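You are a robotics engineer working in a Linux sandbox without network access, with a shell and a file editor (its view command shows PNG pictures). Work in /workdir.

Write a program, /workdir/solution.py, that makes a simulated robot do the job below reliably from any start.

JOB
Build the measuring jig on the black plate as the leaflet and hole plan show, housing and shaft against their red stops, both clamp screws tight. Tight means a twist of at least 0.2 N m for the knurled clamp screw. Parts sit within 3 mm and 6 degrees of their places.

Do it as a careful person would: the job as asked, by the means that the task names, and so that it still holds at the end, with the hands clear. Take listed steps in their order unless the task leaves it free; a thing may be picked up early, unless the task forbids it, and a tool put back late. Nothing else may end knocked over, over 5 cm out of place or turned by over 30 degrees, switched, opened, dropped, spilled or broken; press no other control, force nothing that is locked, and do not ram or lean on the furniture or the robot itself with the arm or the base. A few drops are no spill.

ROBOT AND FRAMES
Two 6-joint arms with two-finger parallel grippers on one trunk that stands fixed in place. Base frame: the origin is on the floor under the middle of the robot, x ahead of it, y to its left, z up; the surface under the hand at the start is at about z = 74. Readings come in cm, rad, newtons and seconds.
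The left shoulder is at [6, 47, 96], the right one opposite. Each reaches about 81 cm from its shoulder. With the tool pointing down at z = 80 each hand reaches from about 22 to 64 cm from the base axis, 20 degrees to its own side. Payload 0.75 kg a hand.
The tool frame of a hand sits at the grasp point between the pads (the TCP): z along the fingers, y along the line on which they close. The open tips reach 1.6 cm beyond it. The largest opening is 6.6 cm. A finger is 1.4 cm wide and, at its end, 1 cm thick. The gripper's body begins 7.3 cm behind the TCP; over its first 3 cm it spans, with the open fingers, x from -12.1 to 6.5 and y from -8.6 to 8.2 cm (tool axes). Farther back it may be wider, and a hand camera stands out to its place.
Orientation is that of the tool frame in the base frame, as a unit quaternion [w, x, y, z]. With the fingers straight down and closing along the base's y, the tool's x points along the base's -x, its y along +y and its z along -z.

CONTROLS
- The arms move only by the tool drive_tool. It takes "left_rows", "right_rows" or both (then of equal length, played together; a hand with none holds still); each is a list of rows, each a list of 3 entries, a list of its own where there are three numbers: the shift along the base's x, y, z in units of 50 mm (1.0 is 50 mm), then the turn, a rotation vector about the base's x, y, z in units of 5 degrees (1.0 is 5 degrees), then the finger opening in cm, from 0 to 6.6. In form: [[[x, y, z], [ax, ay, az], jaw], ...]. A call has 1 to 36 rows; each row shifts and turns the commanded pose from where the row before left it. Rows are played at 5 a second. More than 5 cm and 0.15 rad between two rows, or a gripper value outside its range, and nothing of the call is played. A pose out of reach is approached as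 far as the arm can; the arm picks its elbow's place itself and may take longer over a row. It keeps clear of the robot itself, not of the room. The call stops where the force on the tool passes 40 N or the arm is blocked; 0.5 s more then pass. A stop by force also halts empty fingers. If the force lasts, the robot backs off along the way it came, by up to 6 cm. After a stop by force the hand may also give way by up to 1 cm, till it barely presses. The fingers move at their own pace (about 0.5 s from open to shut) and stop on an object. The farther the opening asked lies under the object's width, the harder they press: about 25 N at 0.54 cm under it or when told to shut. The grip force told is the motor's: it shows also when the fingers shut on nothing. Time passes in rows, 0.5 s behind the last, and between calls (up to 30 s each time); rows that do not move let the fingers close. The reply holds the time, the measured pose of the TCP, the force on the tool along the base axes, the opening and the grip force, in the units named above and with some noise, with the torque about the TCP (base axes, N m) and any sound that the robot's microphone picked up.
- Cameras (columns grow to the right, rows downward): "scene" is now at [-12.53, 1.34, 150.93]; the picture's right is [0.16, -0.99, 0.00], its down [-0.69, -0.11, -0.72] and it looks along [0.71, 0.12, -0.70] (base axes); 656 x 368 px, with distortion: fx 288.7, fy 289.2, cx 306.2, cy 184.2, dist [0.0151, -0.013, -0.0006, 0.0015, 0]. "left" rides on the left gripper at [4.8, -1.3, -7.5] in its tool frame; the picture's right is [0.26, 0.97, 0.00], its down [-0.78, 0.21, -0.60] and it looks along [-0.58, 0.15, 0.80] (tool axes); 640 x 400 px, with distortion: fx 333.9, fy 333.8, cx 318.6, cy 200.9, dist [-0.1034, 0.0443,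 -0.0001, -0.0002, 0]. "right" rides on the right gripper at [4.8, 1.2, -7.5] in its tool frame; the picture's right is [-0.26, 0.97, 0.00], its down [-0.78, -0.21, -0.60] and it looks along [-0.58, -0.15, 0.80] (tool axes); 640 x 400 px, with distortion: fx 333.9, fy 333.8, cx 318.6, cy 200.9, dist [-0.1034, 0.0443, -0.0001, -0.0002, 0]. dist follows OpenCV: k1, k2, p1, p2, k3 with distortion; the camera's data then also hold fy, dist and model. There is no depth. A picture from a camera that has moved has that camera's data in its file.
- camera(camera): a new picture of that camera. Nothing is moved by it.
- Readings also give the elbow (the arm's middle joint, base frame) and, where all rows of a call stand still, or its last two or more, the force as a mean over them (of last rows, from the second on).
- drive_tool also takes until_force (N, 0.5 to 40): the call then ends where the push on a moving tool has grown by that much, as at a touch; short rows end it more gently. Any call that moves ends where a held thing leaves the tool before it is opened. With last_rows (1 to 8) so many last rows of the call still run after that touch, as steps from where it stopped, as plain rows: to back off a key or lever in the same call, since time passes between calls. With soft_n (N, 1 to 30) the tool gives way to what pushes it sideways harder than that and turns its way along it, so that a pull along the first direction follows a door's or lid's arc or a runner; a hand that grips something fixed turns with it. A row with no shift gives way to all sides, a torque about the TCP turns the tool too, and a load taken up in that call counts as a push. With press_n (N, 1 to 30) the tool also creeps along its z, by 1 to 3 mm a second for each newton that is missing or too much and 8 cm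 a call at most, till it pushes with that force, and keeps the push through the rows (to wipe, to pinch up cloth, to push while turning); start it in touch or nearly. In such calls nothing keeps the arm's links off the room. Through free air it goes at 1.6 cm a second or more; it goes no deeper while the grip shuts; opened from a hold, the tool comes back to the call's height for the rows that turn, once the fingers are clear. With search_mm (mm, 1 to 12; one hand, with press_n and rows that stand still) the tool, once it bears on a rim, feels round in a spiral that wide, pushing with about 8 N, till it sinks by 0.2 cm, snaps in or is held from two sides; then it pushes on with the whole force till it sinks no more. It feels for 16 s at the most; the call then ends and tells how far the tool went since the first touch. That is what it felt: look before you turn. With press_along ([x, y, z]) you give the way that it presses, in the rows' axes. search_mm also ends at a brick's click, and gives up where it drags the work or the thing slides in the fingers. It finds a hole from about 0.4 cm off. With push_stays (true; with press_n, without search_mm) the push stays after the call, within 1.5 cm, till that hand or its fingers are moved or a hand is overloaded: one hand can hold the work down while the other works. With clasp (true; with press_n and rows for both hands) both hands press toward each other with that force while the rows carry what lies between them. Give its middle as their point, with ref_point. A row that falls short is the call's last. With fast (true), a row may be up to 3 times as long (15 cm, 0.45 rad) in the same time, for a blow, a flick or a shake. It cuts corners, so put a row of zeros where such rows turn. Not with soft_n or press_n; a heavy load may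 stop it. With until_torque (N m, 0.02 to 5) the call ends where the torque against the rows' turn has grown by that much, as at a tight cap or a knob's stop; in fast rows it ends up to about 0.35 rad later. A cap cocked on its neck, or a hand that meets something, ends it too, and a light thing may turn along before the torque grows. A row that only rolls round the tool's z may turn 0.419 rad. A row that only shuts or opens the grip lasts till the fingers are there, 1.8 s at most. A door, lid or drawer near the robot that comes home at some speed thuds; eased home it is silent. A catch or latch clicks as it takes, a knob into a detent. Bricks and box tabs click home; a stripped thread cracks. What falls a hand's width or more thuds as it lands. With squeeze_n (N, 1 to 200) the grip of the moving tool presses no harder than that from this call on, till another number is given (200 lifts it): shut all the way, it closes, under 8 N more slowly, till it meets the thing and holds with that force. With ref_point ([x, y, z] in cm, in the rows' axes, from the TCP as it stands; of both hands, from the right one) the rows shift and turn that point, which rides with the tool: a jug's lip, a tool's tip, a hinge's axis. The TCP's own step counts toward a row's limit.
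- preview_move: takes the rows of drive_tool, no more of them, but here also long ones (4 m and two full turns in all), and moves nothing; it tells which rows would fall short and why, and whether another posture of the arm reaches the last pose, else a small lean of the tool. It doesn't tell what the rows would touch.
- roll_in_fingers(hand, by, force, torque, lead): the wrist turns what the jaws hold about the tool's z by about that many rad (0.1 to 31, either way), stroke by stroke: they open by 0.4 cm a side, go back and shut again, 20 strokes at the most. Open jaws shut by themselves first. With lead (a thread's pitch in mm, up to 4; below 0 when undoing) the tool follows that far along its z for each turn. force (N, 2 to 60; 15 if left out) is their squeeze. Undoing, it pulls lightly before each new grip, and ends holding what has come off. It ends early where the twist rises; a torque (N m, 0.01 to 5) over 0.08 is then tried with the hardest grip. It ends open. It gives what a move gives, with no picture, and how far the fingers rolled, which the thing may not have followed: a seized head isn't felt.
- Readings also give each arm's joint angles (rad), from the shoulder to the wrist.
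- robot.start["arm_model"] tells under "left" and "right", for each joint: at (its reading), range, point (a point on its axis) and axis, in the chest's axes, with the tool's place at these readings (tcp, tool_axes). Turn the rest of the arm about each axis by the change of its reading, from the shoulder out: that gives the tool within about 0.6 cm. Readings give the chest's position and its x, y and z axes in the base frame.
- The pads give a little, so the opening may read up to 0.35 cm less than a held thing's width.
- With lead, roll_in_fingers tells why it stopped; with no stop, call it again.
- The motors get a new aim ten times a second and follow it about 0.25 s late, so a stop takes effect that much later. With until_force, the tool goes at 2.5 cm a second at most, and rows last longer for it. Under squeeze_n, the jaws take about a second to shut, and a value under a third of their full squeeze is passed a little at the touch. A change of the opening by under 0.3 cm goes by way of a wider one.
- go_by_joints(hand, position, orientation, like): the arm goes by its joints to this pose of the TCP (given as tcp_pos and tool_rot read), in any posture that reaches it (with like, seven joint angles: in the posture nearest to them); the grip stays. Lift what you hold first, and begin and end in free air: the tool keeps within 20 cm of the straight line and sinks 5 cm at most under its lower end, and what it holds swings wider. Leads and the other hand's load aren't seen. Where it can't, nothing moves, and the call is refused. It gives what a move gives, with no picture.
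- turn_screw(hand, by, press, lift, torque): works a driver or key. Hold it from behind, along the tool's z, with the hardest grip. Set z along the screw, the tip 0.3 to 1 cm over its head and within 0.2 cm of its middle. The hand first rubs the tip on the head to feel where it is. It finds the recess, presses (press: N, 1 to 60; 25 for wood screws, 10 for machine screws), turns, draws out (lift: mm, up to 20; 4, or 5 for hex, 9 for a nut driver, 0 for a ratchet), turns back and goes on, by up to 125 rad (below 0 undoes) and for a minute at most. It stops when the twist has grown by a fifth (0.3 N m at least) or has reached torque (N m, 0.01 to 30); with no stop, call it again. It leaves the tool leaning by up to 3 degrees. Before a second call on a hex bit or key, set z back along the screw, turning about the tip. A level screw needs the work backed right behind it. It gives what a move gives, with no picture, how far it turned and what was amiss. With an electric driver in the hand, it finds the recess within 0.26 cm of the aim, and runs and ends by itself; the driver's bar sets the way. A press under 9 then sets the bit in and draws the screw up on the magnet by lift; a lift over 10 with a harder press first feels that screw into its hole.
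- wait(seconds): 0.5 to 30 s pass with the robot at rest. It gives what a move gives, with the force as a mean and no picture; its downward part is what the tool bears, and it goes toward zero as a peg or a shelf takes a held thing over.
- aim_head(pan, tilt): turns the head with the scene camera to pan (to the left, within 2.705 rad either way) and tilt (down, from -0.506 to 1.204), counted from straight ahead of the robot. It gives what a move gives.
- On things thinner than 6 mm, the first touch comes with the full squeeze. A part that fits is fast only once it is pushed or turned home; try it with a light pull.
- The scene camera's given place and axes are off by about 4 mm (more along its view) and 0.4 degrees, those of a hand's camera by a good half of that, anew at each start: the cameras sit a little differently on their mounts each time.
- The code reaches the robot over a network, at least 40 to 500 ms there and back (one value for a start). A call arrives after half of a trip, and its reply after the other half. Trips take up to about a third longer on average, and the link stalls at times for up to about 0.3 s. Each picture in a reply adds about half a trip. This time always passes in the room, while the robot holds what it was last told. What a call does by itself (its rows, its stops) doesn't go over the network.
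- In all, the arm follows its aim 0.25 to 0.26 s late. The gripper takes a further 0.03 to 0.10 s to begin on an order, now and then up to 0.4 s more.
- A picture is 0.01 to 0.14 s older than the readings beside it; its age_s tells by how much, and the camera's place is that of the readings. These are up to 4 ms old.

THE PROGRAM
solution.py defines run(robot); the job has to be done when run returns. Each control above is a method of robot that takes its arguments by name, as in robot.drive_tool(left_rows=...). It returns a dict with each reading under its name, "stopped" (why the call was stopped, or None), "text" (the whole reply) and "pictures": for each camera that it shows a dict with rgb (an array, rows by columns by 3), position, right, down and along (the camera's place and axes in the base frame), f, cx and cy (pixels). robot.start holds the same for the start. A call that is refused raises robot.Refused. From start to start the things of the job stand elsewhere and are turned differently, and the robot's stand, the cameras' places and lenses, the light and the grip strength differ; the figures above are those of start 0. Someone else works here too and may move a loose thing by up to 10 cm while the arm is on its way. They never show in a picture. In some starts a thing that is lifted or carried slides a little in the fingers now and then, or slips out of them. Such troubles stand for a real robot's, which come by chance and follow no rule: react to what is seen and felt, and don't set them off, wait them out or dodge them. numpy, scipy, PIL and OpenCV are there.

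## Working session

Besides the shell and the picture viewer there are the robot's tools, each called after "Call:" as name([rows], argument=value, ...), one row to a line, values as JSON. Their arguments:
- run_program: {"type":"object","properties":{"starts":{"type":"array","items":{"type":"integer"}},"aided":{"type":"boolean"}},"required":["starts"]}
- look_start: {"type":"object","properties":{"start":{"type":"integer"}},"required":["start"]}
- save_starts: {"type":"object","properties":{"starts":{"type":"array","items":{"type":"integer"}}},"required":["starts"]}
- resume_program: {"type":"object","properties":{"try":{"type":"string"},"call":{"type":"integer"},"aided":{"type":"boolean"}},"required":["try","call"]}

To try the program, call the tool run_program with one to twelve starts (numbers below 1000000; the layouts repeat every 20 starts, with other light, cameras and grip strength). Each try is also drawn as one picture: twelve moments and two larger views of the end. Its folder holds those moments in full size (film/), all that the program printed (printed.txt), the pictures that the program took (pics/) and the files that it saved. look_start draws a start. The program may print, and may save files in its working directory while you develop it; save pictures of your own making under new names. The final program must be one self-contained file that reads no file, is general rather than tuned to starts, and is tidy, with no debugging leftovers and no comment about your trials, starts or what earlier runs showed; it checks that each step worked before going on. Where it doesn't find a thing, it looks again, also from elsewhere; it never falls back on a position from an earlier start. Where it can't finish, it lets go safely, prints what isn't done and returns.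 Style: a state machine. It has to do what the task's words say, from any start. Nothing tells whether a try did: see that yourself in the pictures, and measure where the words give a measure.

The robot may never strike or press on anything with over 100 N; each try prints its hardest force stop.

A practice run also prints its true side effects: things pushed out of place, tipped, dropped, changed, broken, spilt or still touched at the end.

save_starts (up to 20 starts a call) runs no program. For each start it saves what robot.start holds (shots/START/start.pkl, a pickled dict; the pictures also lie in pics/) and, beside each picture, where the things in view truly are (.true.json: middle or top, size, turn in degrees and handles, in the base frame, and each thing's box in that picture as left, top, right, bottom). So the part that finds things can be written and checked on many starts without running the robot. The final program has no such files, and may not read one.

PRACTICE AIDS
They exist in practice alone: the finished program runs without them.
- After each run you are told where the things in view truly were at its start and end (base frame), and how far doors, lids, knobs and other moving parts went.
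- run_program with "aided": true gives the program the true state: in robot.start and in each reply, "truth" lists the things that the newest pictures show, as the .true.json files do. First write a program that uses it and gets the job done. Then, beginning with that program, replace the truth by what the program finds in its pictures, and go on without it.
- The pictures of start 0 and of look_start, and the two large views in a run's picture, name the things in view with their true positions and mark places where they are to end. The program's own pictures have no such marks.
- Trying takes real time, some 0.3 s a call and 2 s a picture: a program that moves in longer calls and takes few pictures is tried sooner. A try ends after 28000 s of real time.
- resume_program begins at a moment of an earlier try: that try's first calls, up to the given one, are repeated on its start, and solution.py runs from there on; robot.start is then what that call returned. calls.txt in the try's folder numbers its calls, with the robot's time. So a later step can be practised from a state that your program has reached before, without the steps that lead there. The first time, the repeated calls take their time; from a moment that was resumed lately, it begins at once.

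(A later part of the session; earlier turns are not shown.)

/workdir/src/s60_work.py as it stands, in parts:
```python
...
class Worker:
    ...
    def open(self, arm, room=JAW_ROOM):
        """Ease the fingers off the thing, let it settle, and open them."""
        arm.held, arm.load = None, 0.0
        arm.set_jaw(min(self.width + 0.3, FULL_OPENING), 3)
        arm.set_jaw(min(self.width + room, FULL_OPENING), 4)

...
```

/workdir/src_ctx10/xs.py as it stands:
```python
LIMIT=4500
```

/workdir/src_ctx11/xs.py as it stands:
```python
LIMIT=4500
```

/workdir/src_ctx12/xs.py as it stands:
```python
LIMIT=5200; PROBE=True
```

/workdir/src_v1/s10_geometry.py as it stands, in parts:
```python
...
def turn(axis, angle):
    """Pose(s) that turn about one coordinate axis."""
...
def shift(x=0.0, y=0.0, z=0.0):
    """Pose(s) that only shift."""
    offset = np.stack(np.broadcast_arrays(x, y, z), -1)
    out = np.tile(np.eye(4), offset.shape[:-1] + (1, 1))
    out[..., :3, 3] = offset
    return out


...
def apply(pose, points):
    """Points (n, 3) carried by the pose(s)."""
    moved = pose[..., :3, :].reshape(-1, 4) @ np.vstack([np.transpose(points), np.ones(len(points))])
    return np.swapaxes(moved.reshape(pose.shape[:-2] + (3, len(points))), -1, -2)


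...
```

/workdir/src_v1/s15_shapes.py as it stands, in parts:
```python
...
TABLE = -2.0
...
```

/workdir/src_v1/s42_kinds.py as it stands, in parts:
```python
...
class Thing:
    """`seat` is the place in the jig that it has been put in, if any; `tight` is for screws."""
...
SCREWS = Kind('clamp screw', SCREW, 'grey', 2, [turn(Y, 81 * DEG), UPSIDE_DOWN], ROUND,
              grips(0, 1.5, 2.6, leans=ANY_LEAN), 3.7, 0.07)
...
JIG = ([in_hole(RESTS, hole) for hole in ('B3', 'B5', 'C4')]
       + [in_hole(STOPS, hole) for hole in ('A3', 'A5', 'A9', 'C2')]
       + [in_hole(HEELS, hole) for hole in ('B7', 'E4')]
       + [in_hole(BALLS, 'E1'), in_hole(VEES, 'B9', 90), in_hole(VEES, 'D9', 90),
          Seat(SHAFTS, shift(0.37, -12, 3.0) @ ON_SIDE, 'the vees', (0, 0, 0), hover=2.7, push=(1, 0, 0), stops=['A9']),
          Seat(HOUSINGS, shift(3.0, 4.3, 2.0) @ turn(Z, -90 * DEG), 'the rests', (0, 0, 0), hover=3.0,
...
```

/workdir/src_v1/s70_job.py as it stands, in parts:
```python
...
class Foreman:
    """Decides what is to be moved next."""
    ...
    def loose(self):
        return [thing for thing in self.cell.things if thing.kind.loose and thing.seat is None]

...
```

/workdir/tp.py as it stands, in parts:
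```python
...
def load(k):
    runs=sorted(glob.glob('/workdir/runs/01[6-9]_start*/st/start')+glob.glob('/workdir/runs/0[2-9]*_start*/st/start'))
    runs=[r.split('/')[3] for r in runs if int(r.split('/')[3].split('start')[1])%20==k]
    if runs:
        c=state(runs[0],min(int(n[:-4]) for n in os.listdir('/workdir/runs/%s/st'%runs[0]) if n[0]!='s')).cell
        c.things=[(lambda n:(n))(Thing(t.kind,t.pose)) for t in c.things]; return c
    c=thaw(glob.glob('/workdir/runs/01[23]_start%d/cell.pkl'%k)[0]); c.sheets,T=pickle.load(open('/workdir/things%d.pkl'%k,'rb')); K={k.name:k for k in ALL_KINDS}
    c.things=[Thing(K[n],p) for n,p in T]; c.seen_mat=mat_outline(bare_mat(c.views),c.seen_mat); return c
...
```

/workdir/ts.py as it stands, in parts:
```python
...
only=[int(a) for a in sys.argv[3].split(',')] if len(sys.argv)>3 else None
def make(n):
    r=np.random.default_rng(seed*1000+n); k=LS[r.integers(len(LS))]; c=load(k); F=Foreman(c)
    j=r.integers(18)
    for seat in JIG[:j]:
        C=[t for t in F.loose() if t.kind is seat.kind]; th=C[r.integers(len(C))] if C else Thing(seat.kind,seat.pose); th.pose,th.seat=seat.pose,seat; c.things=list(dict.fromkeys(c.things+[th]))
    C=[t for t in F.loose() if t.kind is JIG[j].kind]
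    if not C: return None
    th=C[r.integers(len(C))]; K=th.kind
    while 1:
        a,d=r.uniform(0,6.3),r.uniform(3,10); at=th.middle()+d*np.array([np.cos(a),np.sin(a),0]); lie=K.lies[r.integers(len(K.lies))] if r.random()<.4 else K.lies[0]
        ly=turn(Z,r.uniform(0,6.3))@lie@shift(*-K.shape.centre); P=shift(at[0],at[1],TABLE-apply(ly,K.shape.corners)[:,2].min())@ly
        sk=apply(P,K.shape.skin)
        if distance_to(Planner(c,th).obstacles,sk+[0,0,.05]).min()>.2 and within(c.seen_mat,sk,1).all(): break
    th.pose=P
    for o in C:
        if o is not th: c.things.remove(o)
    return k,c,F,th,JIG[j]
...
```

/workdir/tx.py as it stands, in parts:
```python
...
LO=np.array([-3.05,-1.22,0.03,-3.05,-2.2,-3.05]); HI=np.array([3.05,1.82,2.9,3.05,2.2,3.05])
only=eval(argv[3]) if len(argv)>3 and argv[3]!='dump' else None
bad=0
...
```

```bash
cd /workdir; pgrep -af tx.py; cat tp.py; cat dv.py; cat runs/023_start54/printed.txt | tail -20
```

```text
from fx import *
import dv
G['LOG']=lambda *a,**k:None
Cell.failures=[]
def load(k):
    runs=sorted(glob.glob('/workdir/runs/01[6-9]_start*/st/start')+glob.glob('/workdir/runs/0[2-9]*_start*/st/start'))
    runs=[r.split('/')[3] for r in runs if int(r.split('/')[3].split('start')[1])%20==k]
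    if runs:
        c=state(runs[0],min(int(n[:-4]) for n in os.listdir('/workdir/runs/%s/st'%runs[0]) if n[0]!='s')).cell
        c.things=[(lambda n:(n))(Thing(t.kind,t.pose)) for t in c.things]; return c
    c=thaw(glob.glob('/workdir/runs/01[23]_start%d/cell.pkl'%k)[0]); c.sheets,T=pickle.load(open('/workdir/things%d.pkl'%k,'rb')); K={k.name:k for k in ALL_KINDS}
    c.things=[Thing(K[n],p) for n,p in T]; c.seen_mat=mat_outline(bare_mat(c.views),c.seen_mat); return c
tl=lambda T:'%3.0f%s'%(np.arccos(min(1,-T[2,2]))/DEG,'c' if T[2,0]<0 else 'd')
nm=lambda K:K.name.split()[0 if K not in(SCREWS,BALLS) else 1][:5]
def step(c,F,seat,m,quiet=False):
    th=m.thing
    if isinstance(m,Sweep):
        print(' SWEEP',nm(th.kind),th.middle().round(1),m.arm.side[0],tl(m.start),(place(m.end)-place(m.start)).round(1)[:2],'%.1f'%Planner(c,th).grasp_cost(m.after),end=';'); th.pose=m.after; th.rescues+=1; return
    if m.rough: print(" HAUL",th.middle().round(1),"w%.1f"%m.width,end="")
    if not quiet and (m.cost>3.5 or m.seat is not seat): print(' %s>%s %s %.1f%s%s;'%(nm(th.kind),m.seat.name[-4:],m.arm.side[0],m.cost,tl(m.tool),tl(m.stance@m.hold)),end='')
    th.pose=m.seat.pose; th.seat=seat if m.seat is seat else None
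if __name__=='__main__':
  for k in map(int,sys.argv[1].split(',')):
    c=load(k); F=Foreman(c); t=time.process_time(); print('==',k,centre(k)[:2]); n=0
    while F.open_seats() and n<40:
        seat=F.open_seats()[0]; m=F.early_move(); n+=1
        if m: print(' early',end='')
        m=m or F.next_move(seat)
        if m is None:
            C=[th for th in F.loose() if th.kind is seat.kind]; print(' NO ROUTE',seat.kind.name,seat.name,[th.middle().round(1) for th in C],end='')
            th=C[0] if C else Thing(seat.kind,seat.pose); th.pose,th.seat=seat.pose,seat; c.things=list(dict.fromkeys(c.things+[th])); continue
        step(c,F,seat,m)
    print('\n  moves',n,'cpu %.0f'%(time.process_time()-t))
import pickle,time,sys,glob
for f in sorted(glob.glob('/workdir/'+__import__('os').environ.get('SRC','src')+'/s[0-9]*.py')): exec(compile(open(f).read(),f,'exec'))
from show import sheet,plot
FULL_JIG=list(JIG)
np.set_printoptions(precision=2,suppress=True,linewidth=200)
def overlay(v,items,size=170,scale=3,at=None,bodies=()):
    at=apply(items[0][1],items[0][0].centre[None]) if at is None else np.array([at],float); c=np.clip(v.pixels(at)[0],0,v.size).round()
    M=np.array([[scale,0,size*scale/2-c[0]*scale],[0,scale,size*scale/2-c[1]*scale]],float)
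    im=cv2.warpAffine(v.rgb,M,(int(size*scale),int(size*scale)),flags=cv2.INTER_CUBIC)
    for shape,pose in items:
        e=Edges(v,shape,pose,bodies)
        for p,o in zip(v.pixels(apply(pose,e.points)),e.outline):
            u=M@np.r_[p,1]; cv2.circle(im,(int(u[0]*16),int(u[1]*16)),14,(255,0,255) if o else (255,255,0),-1,cv2.LINE_AA,4)
    return im[::-1,::-1]
def rect(v,z,xr,yr,ppc=30,step=1):
    xs=np.arange(xr[1],xr[0],-1/ppc); ys=np.arange(yr[1],yr[0],-1/ppc)
    px=v.pixels(grid(xs,ys,[z])).reshape(len(xs),len(ys),2); im=sample(v.rgb,px)*v.inside(px)[...,None]; im=np.ascontiguousarray(im,np.uint8)
    for a in np.arange(np.ceil(xr[0]),xr[1],step):
        for b in np.arange(np.ceil(yr[0]),yr[1],step):
            cv2.drawMarker(im,(int((yr[1]-b)*ppc),int((xr[1]-a)*ppc)),(255,0,0) if a%5==0 and b%5==0 else (255,0,255),cv2.MARKER_CROSS,7 if a%5==0 and b%5==0 else 3)
    for a in np.arange(np.ceil(xr[0]/5)*5,xr[1],5): cv2.putText(im,'%d'%a,(0,int((xr[1]-a)*ppc)+4),0,.45,(255,255,0))
    for b in np.arange(np.ceil(yr[0]/5)*5,yr[1],5): cv2.putText(im,'%d'%b,(int((yr[1]-b)*ppc)-8,len(xs)-4),0,.45,(255,255,0))
    return im
Setback: the clamp screw is not where it was
Setback: the clamp screw has shifted
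Setback: the right arm was stopped: out of reach
Setback: the right arm was stopped: out of reach
Setback: the right arm was stopped: out of reach
Setback: a move would leave the reach of the arm
Setback: a move would leave the reach of the arm
Setback: the right arm was stopped: out of reach
Setback: the right arm was stopped: out of reach
Setback: the right arm was stopped: out of reach
Setback: a move would leave the reach of the arm
Not done: clamp screw at D4
```

```bash
cd /workdir; export OPENBLAS_NUM_THREADS=1; python3 - <<'E'
s=open('tx.py').read()
s=s.replace("only=eval(","""def make(n):
    r=np.random.default_rng(n); k=14; c=load(k); F=Foreman(c)
    for seat in JIG[:-1]:
        C=[t for t in F.loose() if t.kind is seat.kind]; th=C[0] if C else Thing(seat.kind,seat.pose); th.pose,th.seat=seat.pose,seat; c.things=list(dict.fromkeys(c.things+[th]))
    th=[t for t in F.loose() if t.kind is SCREWS][0]; K=th.kind; lie=[l for l in K.lies if abs(l[2,2])<.5][0]
    ly=turn(Z,n*np.pi/12)@lie@shift(*-K.shape.centre); th.pose=shift(-1.5,-32.1,TABLE-apply(ly,K.shape.corners)[:,2].min())@ly
    return k,c,F,th,JIG[-1]
only=eval(""")
open('tx54.py','w').write(s)
E
(SRC=src_v1 timeout 500 python3 -u tx54.py 1 24 > a.txt 2>&1) & timeout 500 python3 -u tx54.py 1 24 > b.txt 2>&1; wait; echo old; cut -c1-260 a.txt; echo new; cut -c1-260 b.txt
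```

```text
old
bad 0
new
bad 0
```

```bash
cd /workdir; cat src/xh.py src/xs.py; cat final.py; cat build.sh; cat st.sh lg.sh sb.sh
```

```text
# ---- development harness ----
import time,pickle,os,traceback,io
np.set_printoptions(precision=2,suppress=True,linewidth=220)
_LOGF=[None]
def LOG(*a,end='\n'):
    if _LOGF[0] is None: _LOGF[0]=open('log.txt','a',buffering=1)
    print(*a,end=end,file=_LOGF[0])
START=int(os.getcwd().split('start')[-1]) if 'start' in os.getcwd() else -1
CS={2:(56,-5),3:(41,0),4:(41,10),5:(41,10),13:(41,10),17:(41,10),6:(51,0),19:(51,0),10:(56,0),11:(41,20),16:(36,5)}
CENTRE=np.r_[CS.get(START%20,(46,5)),76]
class Wire:
    def __init__(s,robot): s.r=robot; s.start=robot.start; s.Refused=robot.Refused; s.calls=0; s.pics=0; s.clock=0; s.truth=[]
    def __getattr__(s,name):
        f=getattr(s.r,name)
        def call(**kw):
            s.calls+=1; out=f(**kw); s.clock=out.get('clock',s.clock)
            if out.get('truth'): s.truth=out['truth']
            if name=='camera':
                s.pics+=1; s.truth=out.get('truth',[])
                for p in out['pictures'].values(): p['id']=s.pics
            odd={k:v for k,v in out.items() if k not in s.start and k not in('stopped','text','taken','truth','pictures') and 'joints allow' not in k and 'mean force' not in k and 'stops so far' not in k}
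            if odd or out.get('stopped'): LOG('   !!',s.calls,out.get('stopped'),odd)
            return out
        return call
def _names():
    N={id(v):k for k,v in globals().items() if isinstance(v,(Kind,Shape)) or (isinstance(v,type) and k[0].isupper())}
    N.update({id(s):'JIG%d'%k for k,s in enumerate(FULL_JIG)}); N.update({id(v):'FINGERS%d'%k for k,v in FINGERS.items()}); return N
FULL_JIG=list(JIG)
def dumps(obj):
    N=_names(); f=io.BytesIO(); p=pickle.Pickler(f); p.persistent_id=lambda o:'robot' if isinstance(o,Wire) else N.get(id(o)); p.dump(obj); return f.getvalue()
def loads(b,robot=None):
    u=pickle.Unpickler(io.BytesIO(b))
    u.persistent_load=lambda k:robot if k=='robot' else FULL_JIG[int(k[3:])] if k[:3]=='JIG' else FINGERS[int(k[7:])] if k[:7]=='FINGERS' and k[-1]=='1' else globals()[k]
    return u.load()
_fit=fit; _REC=[False,None]
def fit(shape,pose,views,*a,**kw):
    out=_fit(shape,pose,views,*a,**kw)
    if _REC[0]:
        V=[(v.pid,v.pose,v.fingers,v.slack) for v in views]
        with open('fits.pkl','ab') as f: pickle.dump(dumps((_REC[1].robot.calls,shape,pose,V,a,kw,out)),f)
    return out
_vinit=View.__init__
def _vi(s,picture,*a,**k): _vinit(s,picture,*a,**k); s.pid=picture.get('id',0)
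View.__init__=_vi
def TRUE(job,thing):
    T=[t for t in job.robot.truth if thing.kind.name in t['name']]
    if T:
        t=min(T,key=lambda t:length(t['centre']-CENTRE-thing.middle())); return 'truth %s yaw %s tilt %s est-true %s'%((t['centre']-CENTRE),t['yaw'],t['tilt'],(thing.middle()-t['centre']+CENTRE)*10)
    return ''
def SY(w,screw):
    T=[t for t in w.truth if 'clamp screw' in t['name'] and length(t['centre']-CENTRE-screw.middle())<1.5]
    return 'yaw %s z %s'%(T[0]['yaw'],T[0]['centre'][2]) if T else 'yaw ?'
_stroke=globals().get('_stroke',Worker.stroke)
def _st(self,arm,screw,holds,dry):
    t=_stroke(self,arm,screw,holds,dry); LOG('   sy',SY(arm.robot,screw)); return t
Worker.stroke=_st
_tighten=globals().get('_tighten',Worker.tighten)
def _ti(self,screw):
    _tighten(self,screw)
    if not PROBE: return
    arm,holds=Planner(self.cell,screw).arc(45*DEG); pad=shift(*PAD); tools=screw.pose@holds
    self.approach(arm,backed_off(tools[0],2),SCREWS.widths[0]+JAW_ROOM); self.sight_screw(arm,screw); arm.slide(tools[0])
    for dry,T in [(1,.1),(1,.2),(0,.2),(0,.27),(0,.34),(0,.41),(0,.5)]:
        arm.settle(pad,tools[0]@pad,.1,.15,5)
        if not dry: arm.set_jaw(0.,5)
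        played=arm.follow(arm.joints_for(moved(tools,-.1*UP)),learn=False,until_torque=T)
        twist=arm.tool()[:3,Z]@arm.reply[arm.side+'_moment']/arm.tool()[Z,Z]
        LOG('   probe dry %d T %.2f trig %d twist %.2f turned %.0f grip %.1f open %.2f'%(dry,T,not played,twist,gap(tools[0],arm.tool())[5]/DEG,arm.reply[arm.side+'_grip_force'],arm.opening),SY(arm.robot,screw))
        arm.relax(); arm.set_jaw(SCREWS.widths[0]+JAW_ROOM,3); arm.find_aim()
        k=np.abs(gap(tools,arm.tool())[:,5]).argmin()
        arm.insist(arm.follow(arm.joints_for(moved(tools[k::-1],.1*UP))))
        if played and not dry and T>.3: break
Worker.tighten=_ti
_T0=time.time(); _LAST=[None]
class Enough(Exception): pass
def MARK(job,state):
    name=state.__name__; m=job.move; w=job.robot; _REC[:]=[name not in('survey','search','prepare'),job]
    if _LAST[0] in('put','fetch','sweep','shove') and m: LOG('   ',TRUE(job,m.thing))
    _LAST[0]=name
    txt=''
    if name in('fetch','shove'): txt='%s %s > %s %s cost %.1f lean %.0f%s w%.1f'%(m.thing.kind.name,m.thing.middle(),m.seat.name,m.arm.side,m.cost,np.arccos(min(1,-m.tool[2,2]))/DEG,'c' if m.tool[2,0]<0 else 'd',m.width)
    if name=='put': T=m.stance@m.hold; txt='lean %.0f%s'%(np.arccos(min(1,-T[2,2]))/DEG,'c' if T[2,0]<0 else 'd')
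    if name=='sweep': txt='%s %s %s'%(m.thing.kind.name,m.thing.middle(),place(m.end)-place(m.start))
    LOG('[%s] call %d pic %d sim %.0f real %.0f cpu %.0f'%(name,w.calls,w.pics,w.clock,time.time()-_T0,time.process_time()),txt)
    if name in('choose',):
        job.cell.views=[]; os.makedirs('st',exist_ok=True); open('st/%d.pkl'%w.calls,'wb').write(dumps((job,name,list(JIG),{k:v for k,v in w.start.items() if k!='truth'} if not os.path.exists('st/start') else None)))
        if not os.path.exists('st/start'): open('st/start','wb').write(pickle.dumps(w.start))
    if name=='choose' and time.time()-_T0>LIMIT: raise Enough()
LIMIT=1e9; PROBE=False; SUBSETS={}; RESUME={}
def run(robot):
    w=Wire(robot); state=None
    if START in SUBSETS: JIG[:]=[FULL_JIG[k] for k in SUBSETS[START]]
    if START in RESUME:
        d,n=RESUME[START]; job,name,jig,_=loads(open('/workdir/runs/%s/st/%d.pkl'%(d,n),'rb').read(),w); JIG[:]=jig; w.calls=n
        w.start=pickle.load(open('/workdir/runs/%s/st/start'%d,'rb')); state=getattr(job,name)
    else: job=Job(w)
    try: EXP(job) if 'EXP' in globals() else job.run(state)
    except Enough: print('time limit')
    except Exception: LOG(traceback.format_exc()); print(traceback.format_exc()[-300:])
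    LOG('END',w.calls,w.pics,w.clock,time.time()-_T0,time.process_time())
LIMIT=5200; PROBE=False
# builds the final solution.py from src/s*.py, without the development hooks
import glob,re,subprocess
text=''.join(open(f).read() for f in sorted(glob.glob('/workdir/src/s[0-9]*.py')))
def rep(a,b,n=1):
    global text
    assert text.count(a)==n,(a,text.count(a)); text=text.replace(a,b)
text=re.sub(r"\n *else:\n *LOG\(.*\)(?=\n)","",text)
text=''.join(l for l in text.splitlines(True) if not re.match(r"\s*(LOG\(|MARK\(|DEBUG |def LOG)",l))
rep("            before = self.joints\n            self.take(self.robot.go_by_joints","            self.take(self.robot.go_by_joints")
rep("except self.robot.Refused as trouble:","except self.robot.Refused:")
rep("        initial = best\n","")
rep("        height = arm.press(arm.grip @ seat.tip, moved(stance","        arm.press(arm.grip @ seat.tip, moved(stance")
rep("FULL_JIG","JIG",2)
rep("    def run(self, state=None):\n        state = state or self.prepare\n","    def run(self):\n        state = self.prepare\n")
rep("'cost thing arm start end after'","'cost thing arm start end'")
rep("*stroke[1:], after))","*stroke[1:]))")
rep("            pose, support, extent = self.in_seat(thing, seat, views)\n","            pose, support, _ = self.in_seat(thing, seat, views)\n")
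open('/workdir/solution.py','w').write(text)
subprocess.run('python3 lint.py x',shell=True,cwd='/workdir')
#!/bin/bash
# usage: build.sh [extra files in src without .py]
cd /workdir/src; cat s[0-9]*.py $(for f in "$@"; do echo $f.py; done) > ../solution.py; cd ..; python3 lint.py
#!/bin/bash
# states and setbacks
grep -E "^\[|SETBACK|!!|^search" runs/$1/log.txt | grep -vE "^\[(choose|recover)" | cut -c1-230 | sed -E 's/ pic ([0-9]*) sim [0-9]*/ p\1/; s/ real [0-9]* cpu [0-9]*//; s/ +/ /g; s/\[ /[/g; s/ \]/]/g'
#!/bin/bash
# lg.sh run_start fromcall nlines
awk -v c="call $2 " 'index($0,c){f=1} f' /workdir/runs/$1/log.txt | grep -v 'mean force' | sed -E 's/ +/ /g; s/\[ /[/g; s/ \]/]/g; s/edge want/e/' | head -${3:-60} | cut -c1-${4:-170}
#!/bin/bash
# sb.sh run_start pattern before after
grep -vE '^    edge|along|inspect |^\[(choose|recover)' /workdir/runs/$1/log.txt | sed -E 's/ +/ /g; s/\[ /[/g; s/ \]/]/g; s/ real [0-9]+ cpu [0-9]+//' | cut -c1-200 | grep -B${3:-8} -A${4:-4} -m${5:-1} -E "$2"
```

```bash
cd /workdir; echo "LIMIT=8000; PROBE=False" > src/xs.py; ./build.sh xh xs; cp -r src src_ctx14
```

```text
UNDEFINED EXP in run
```

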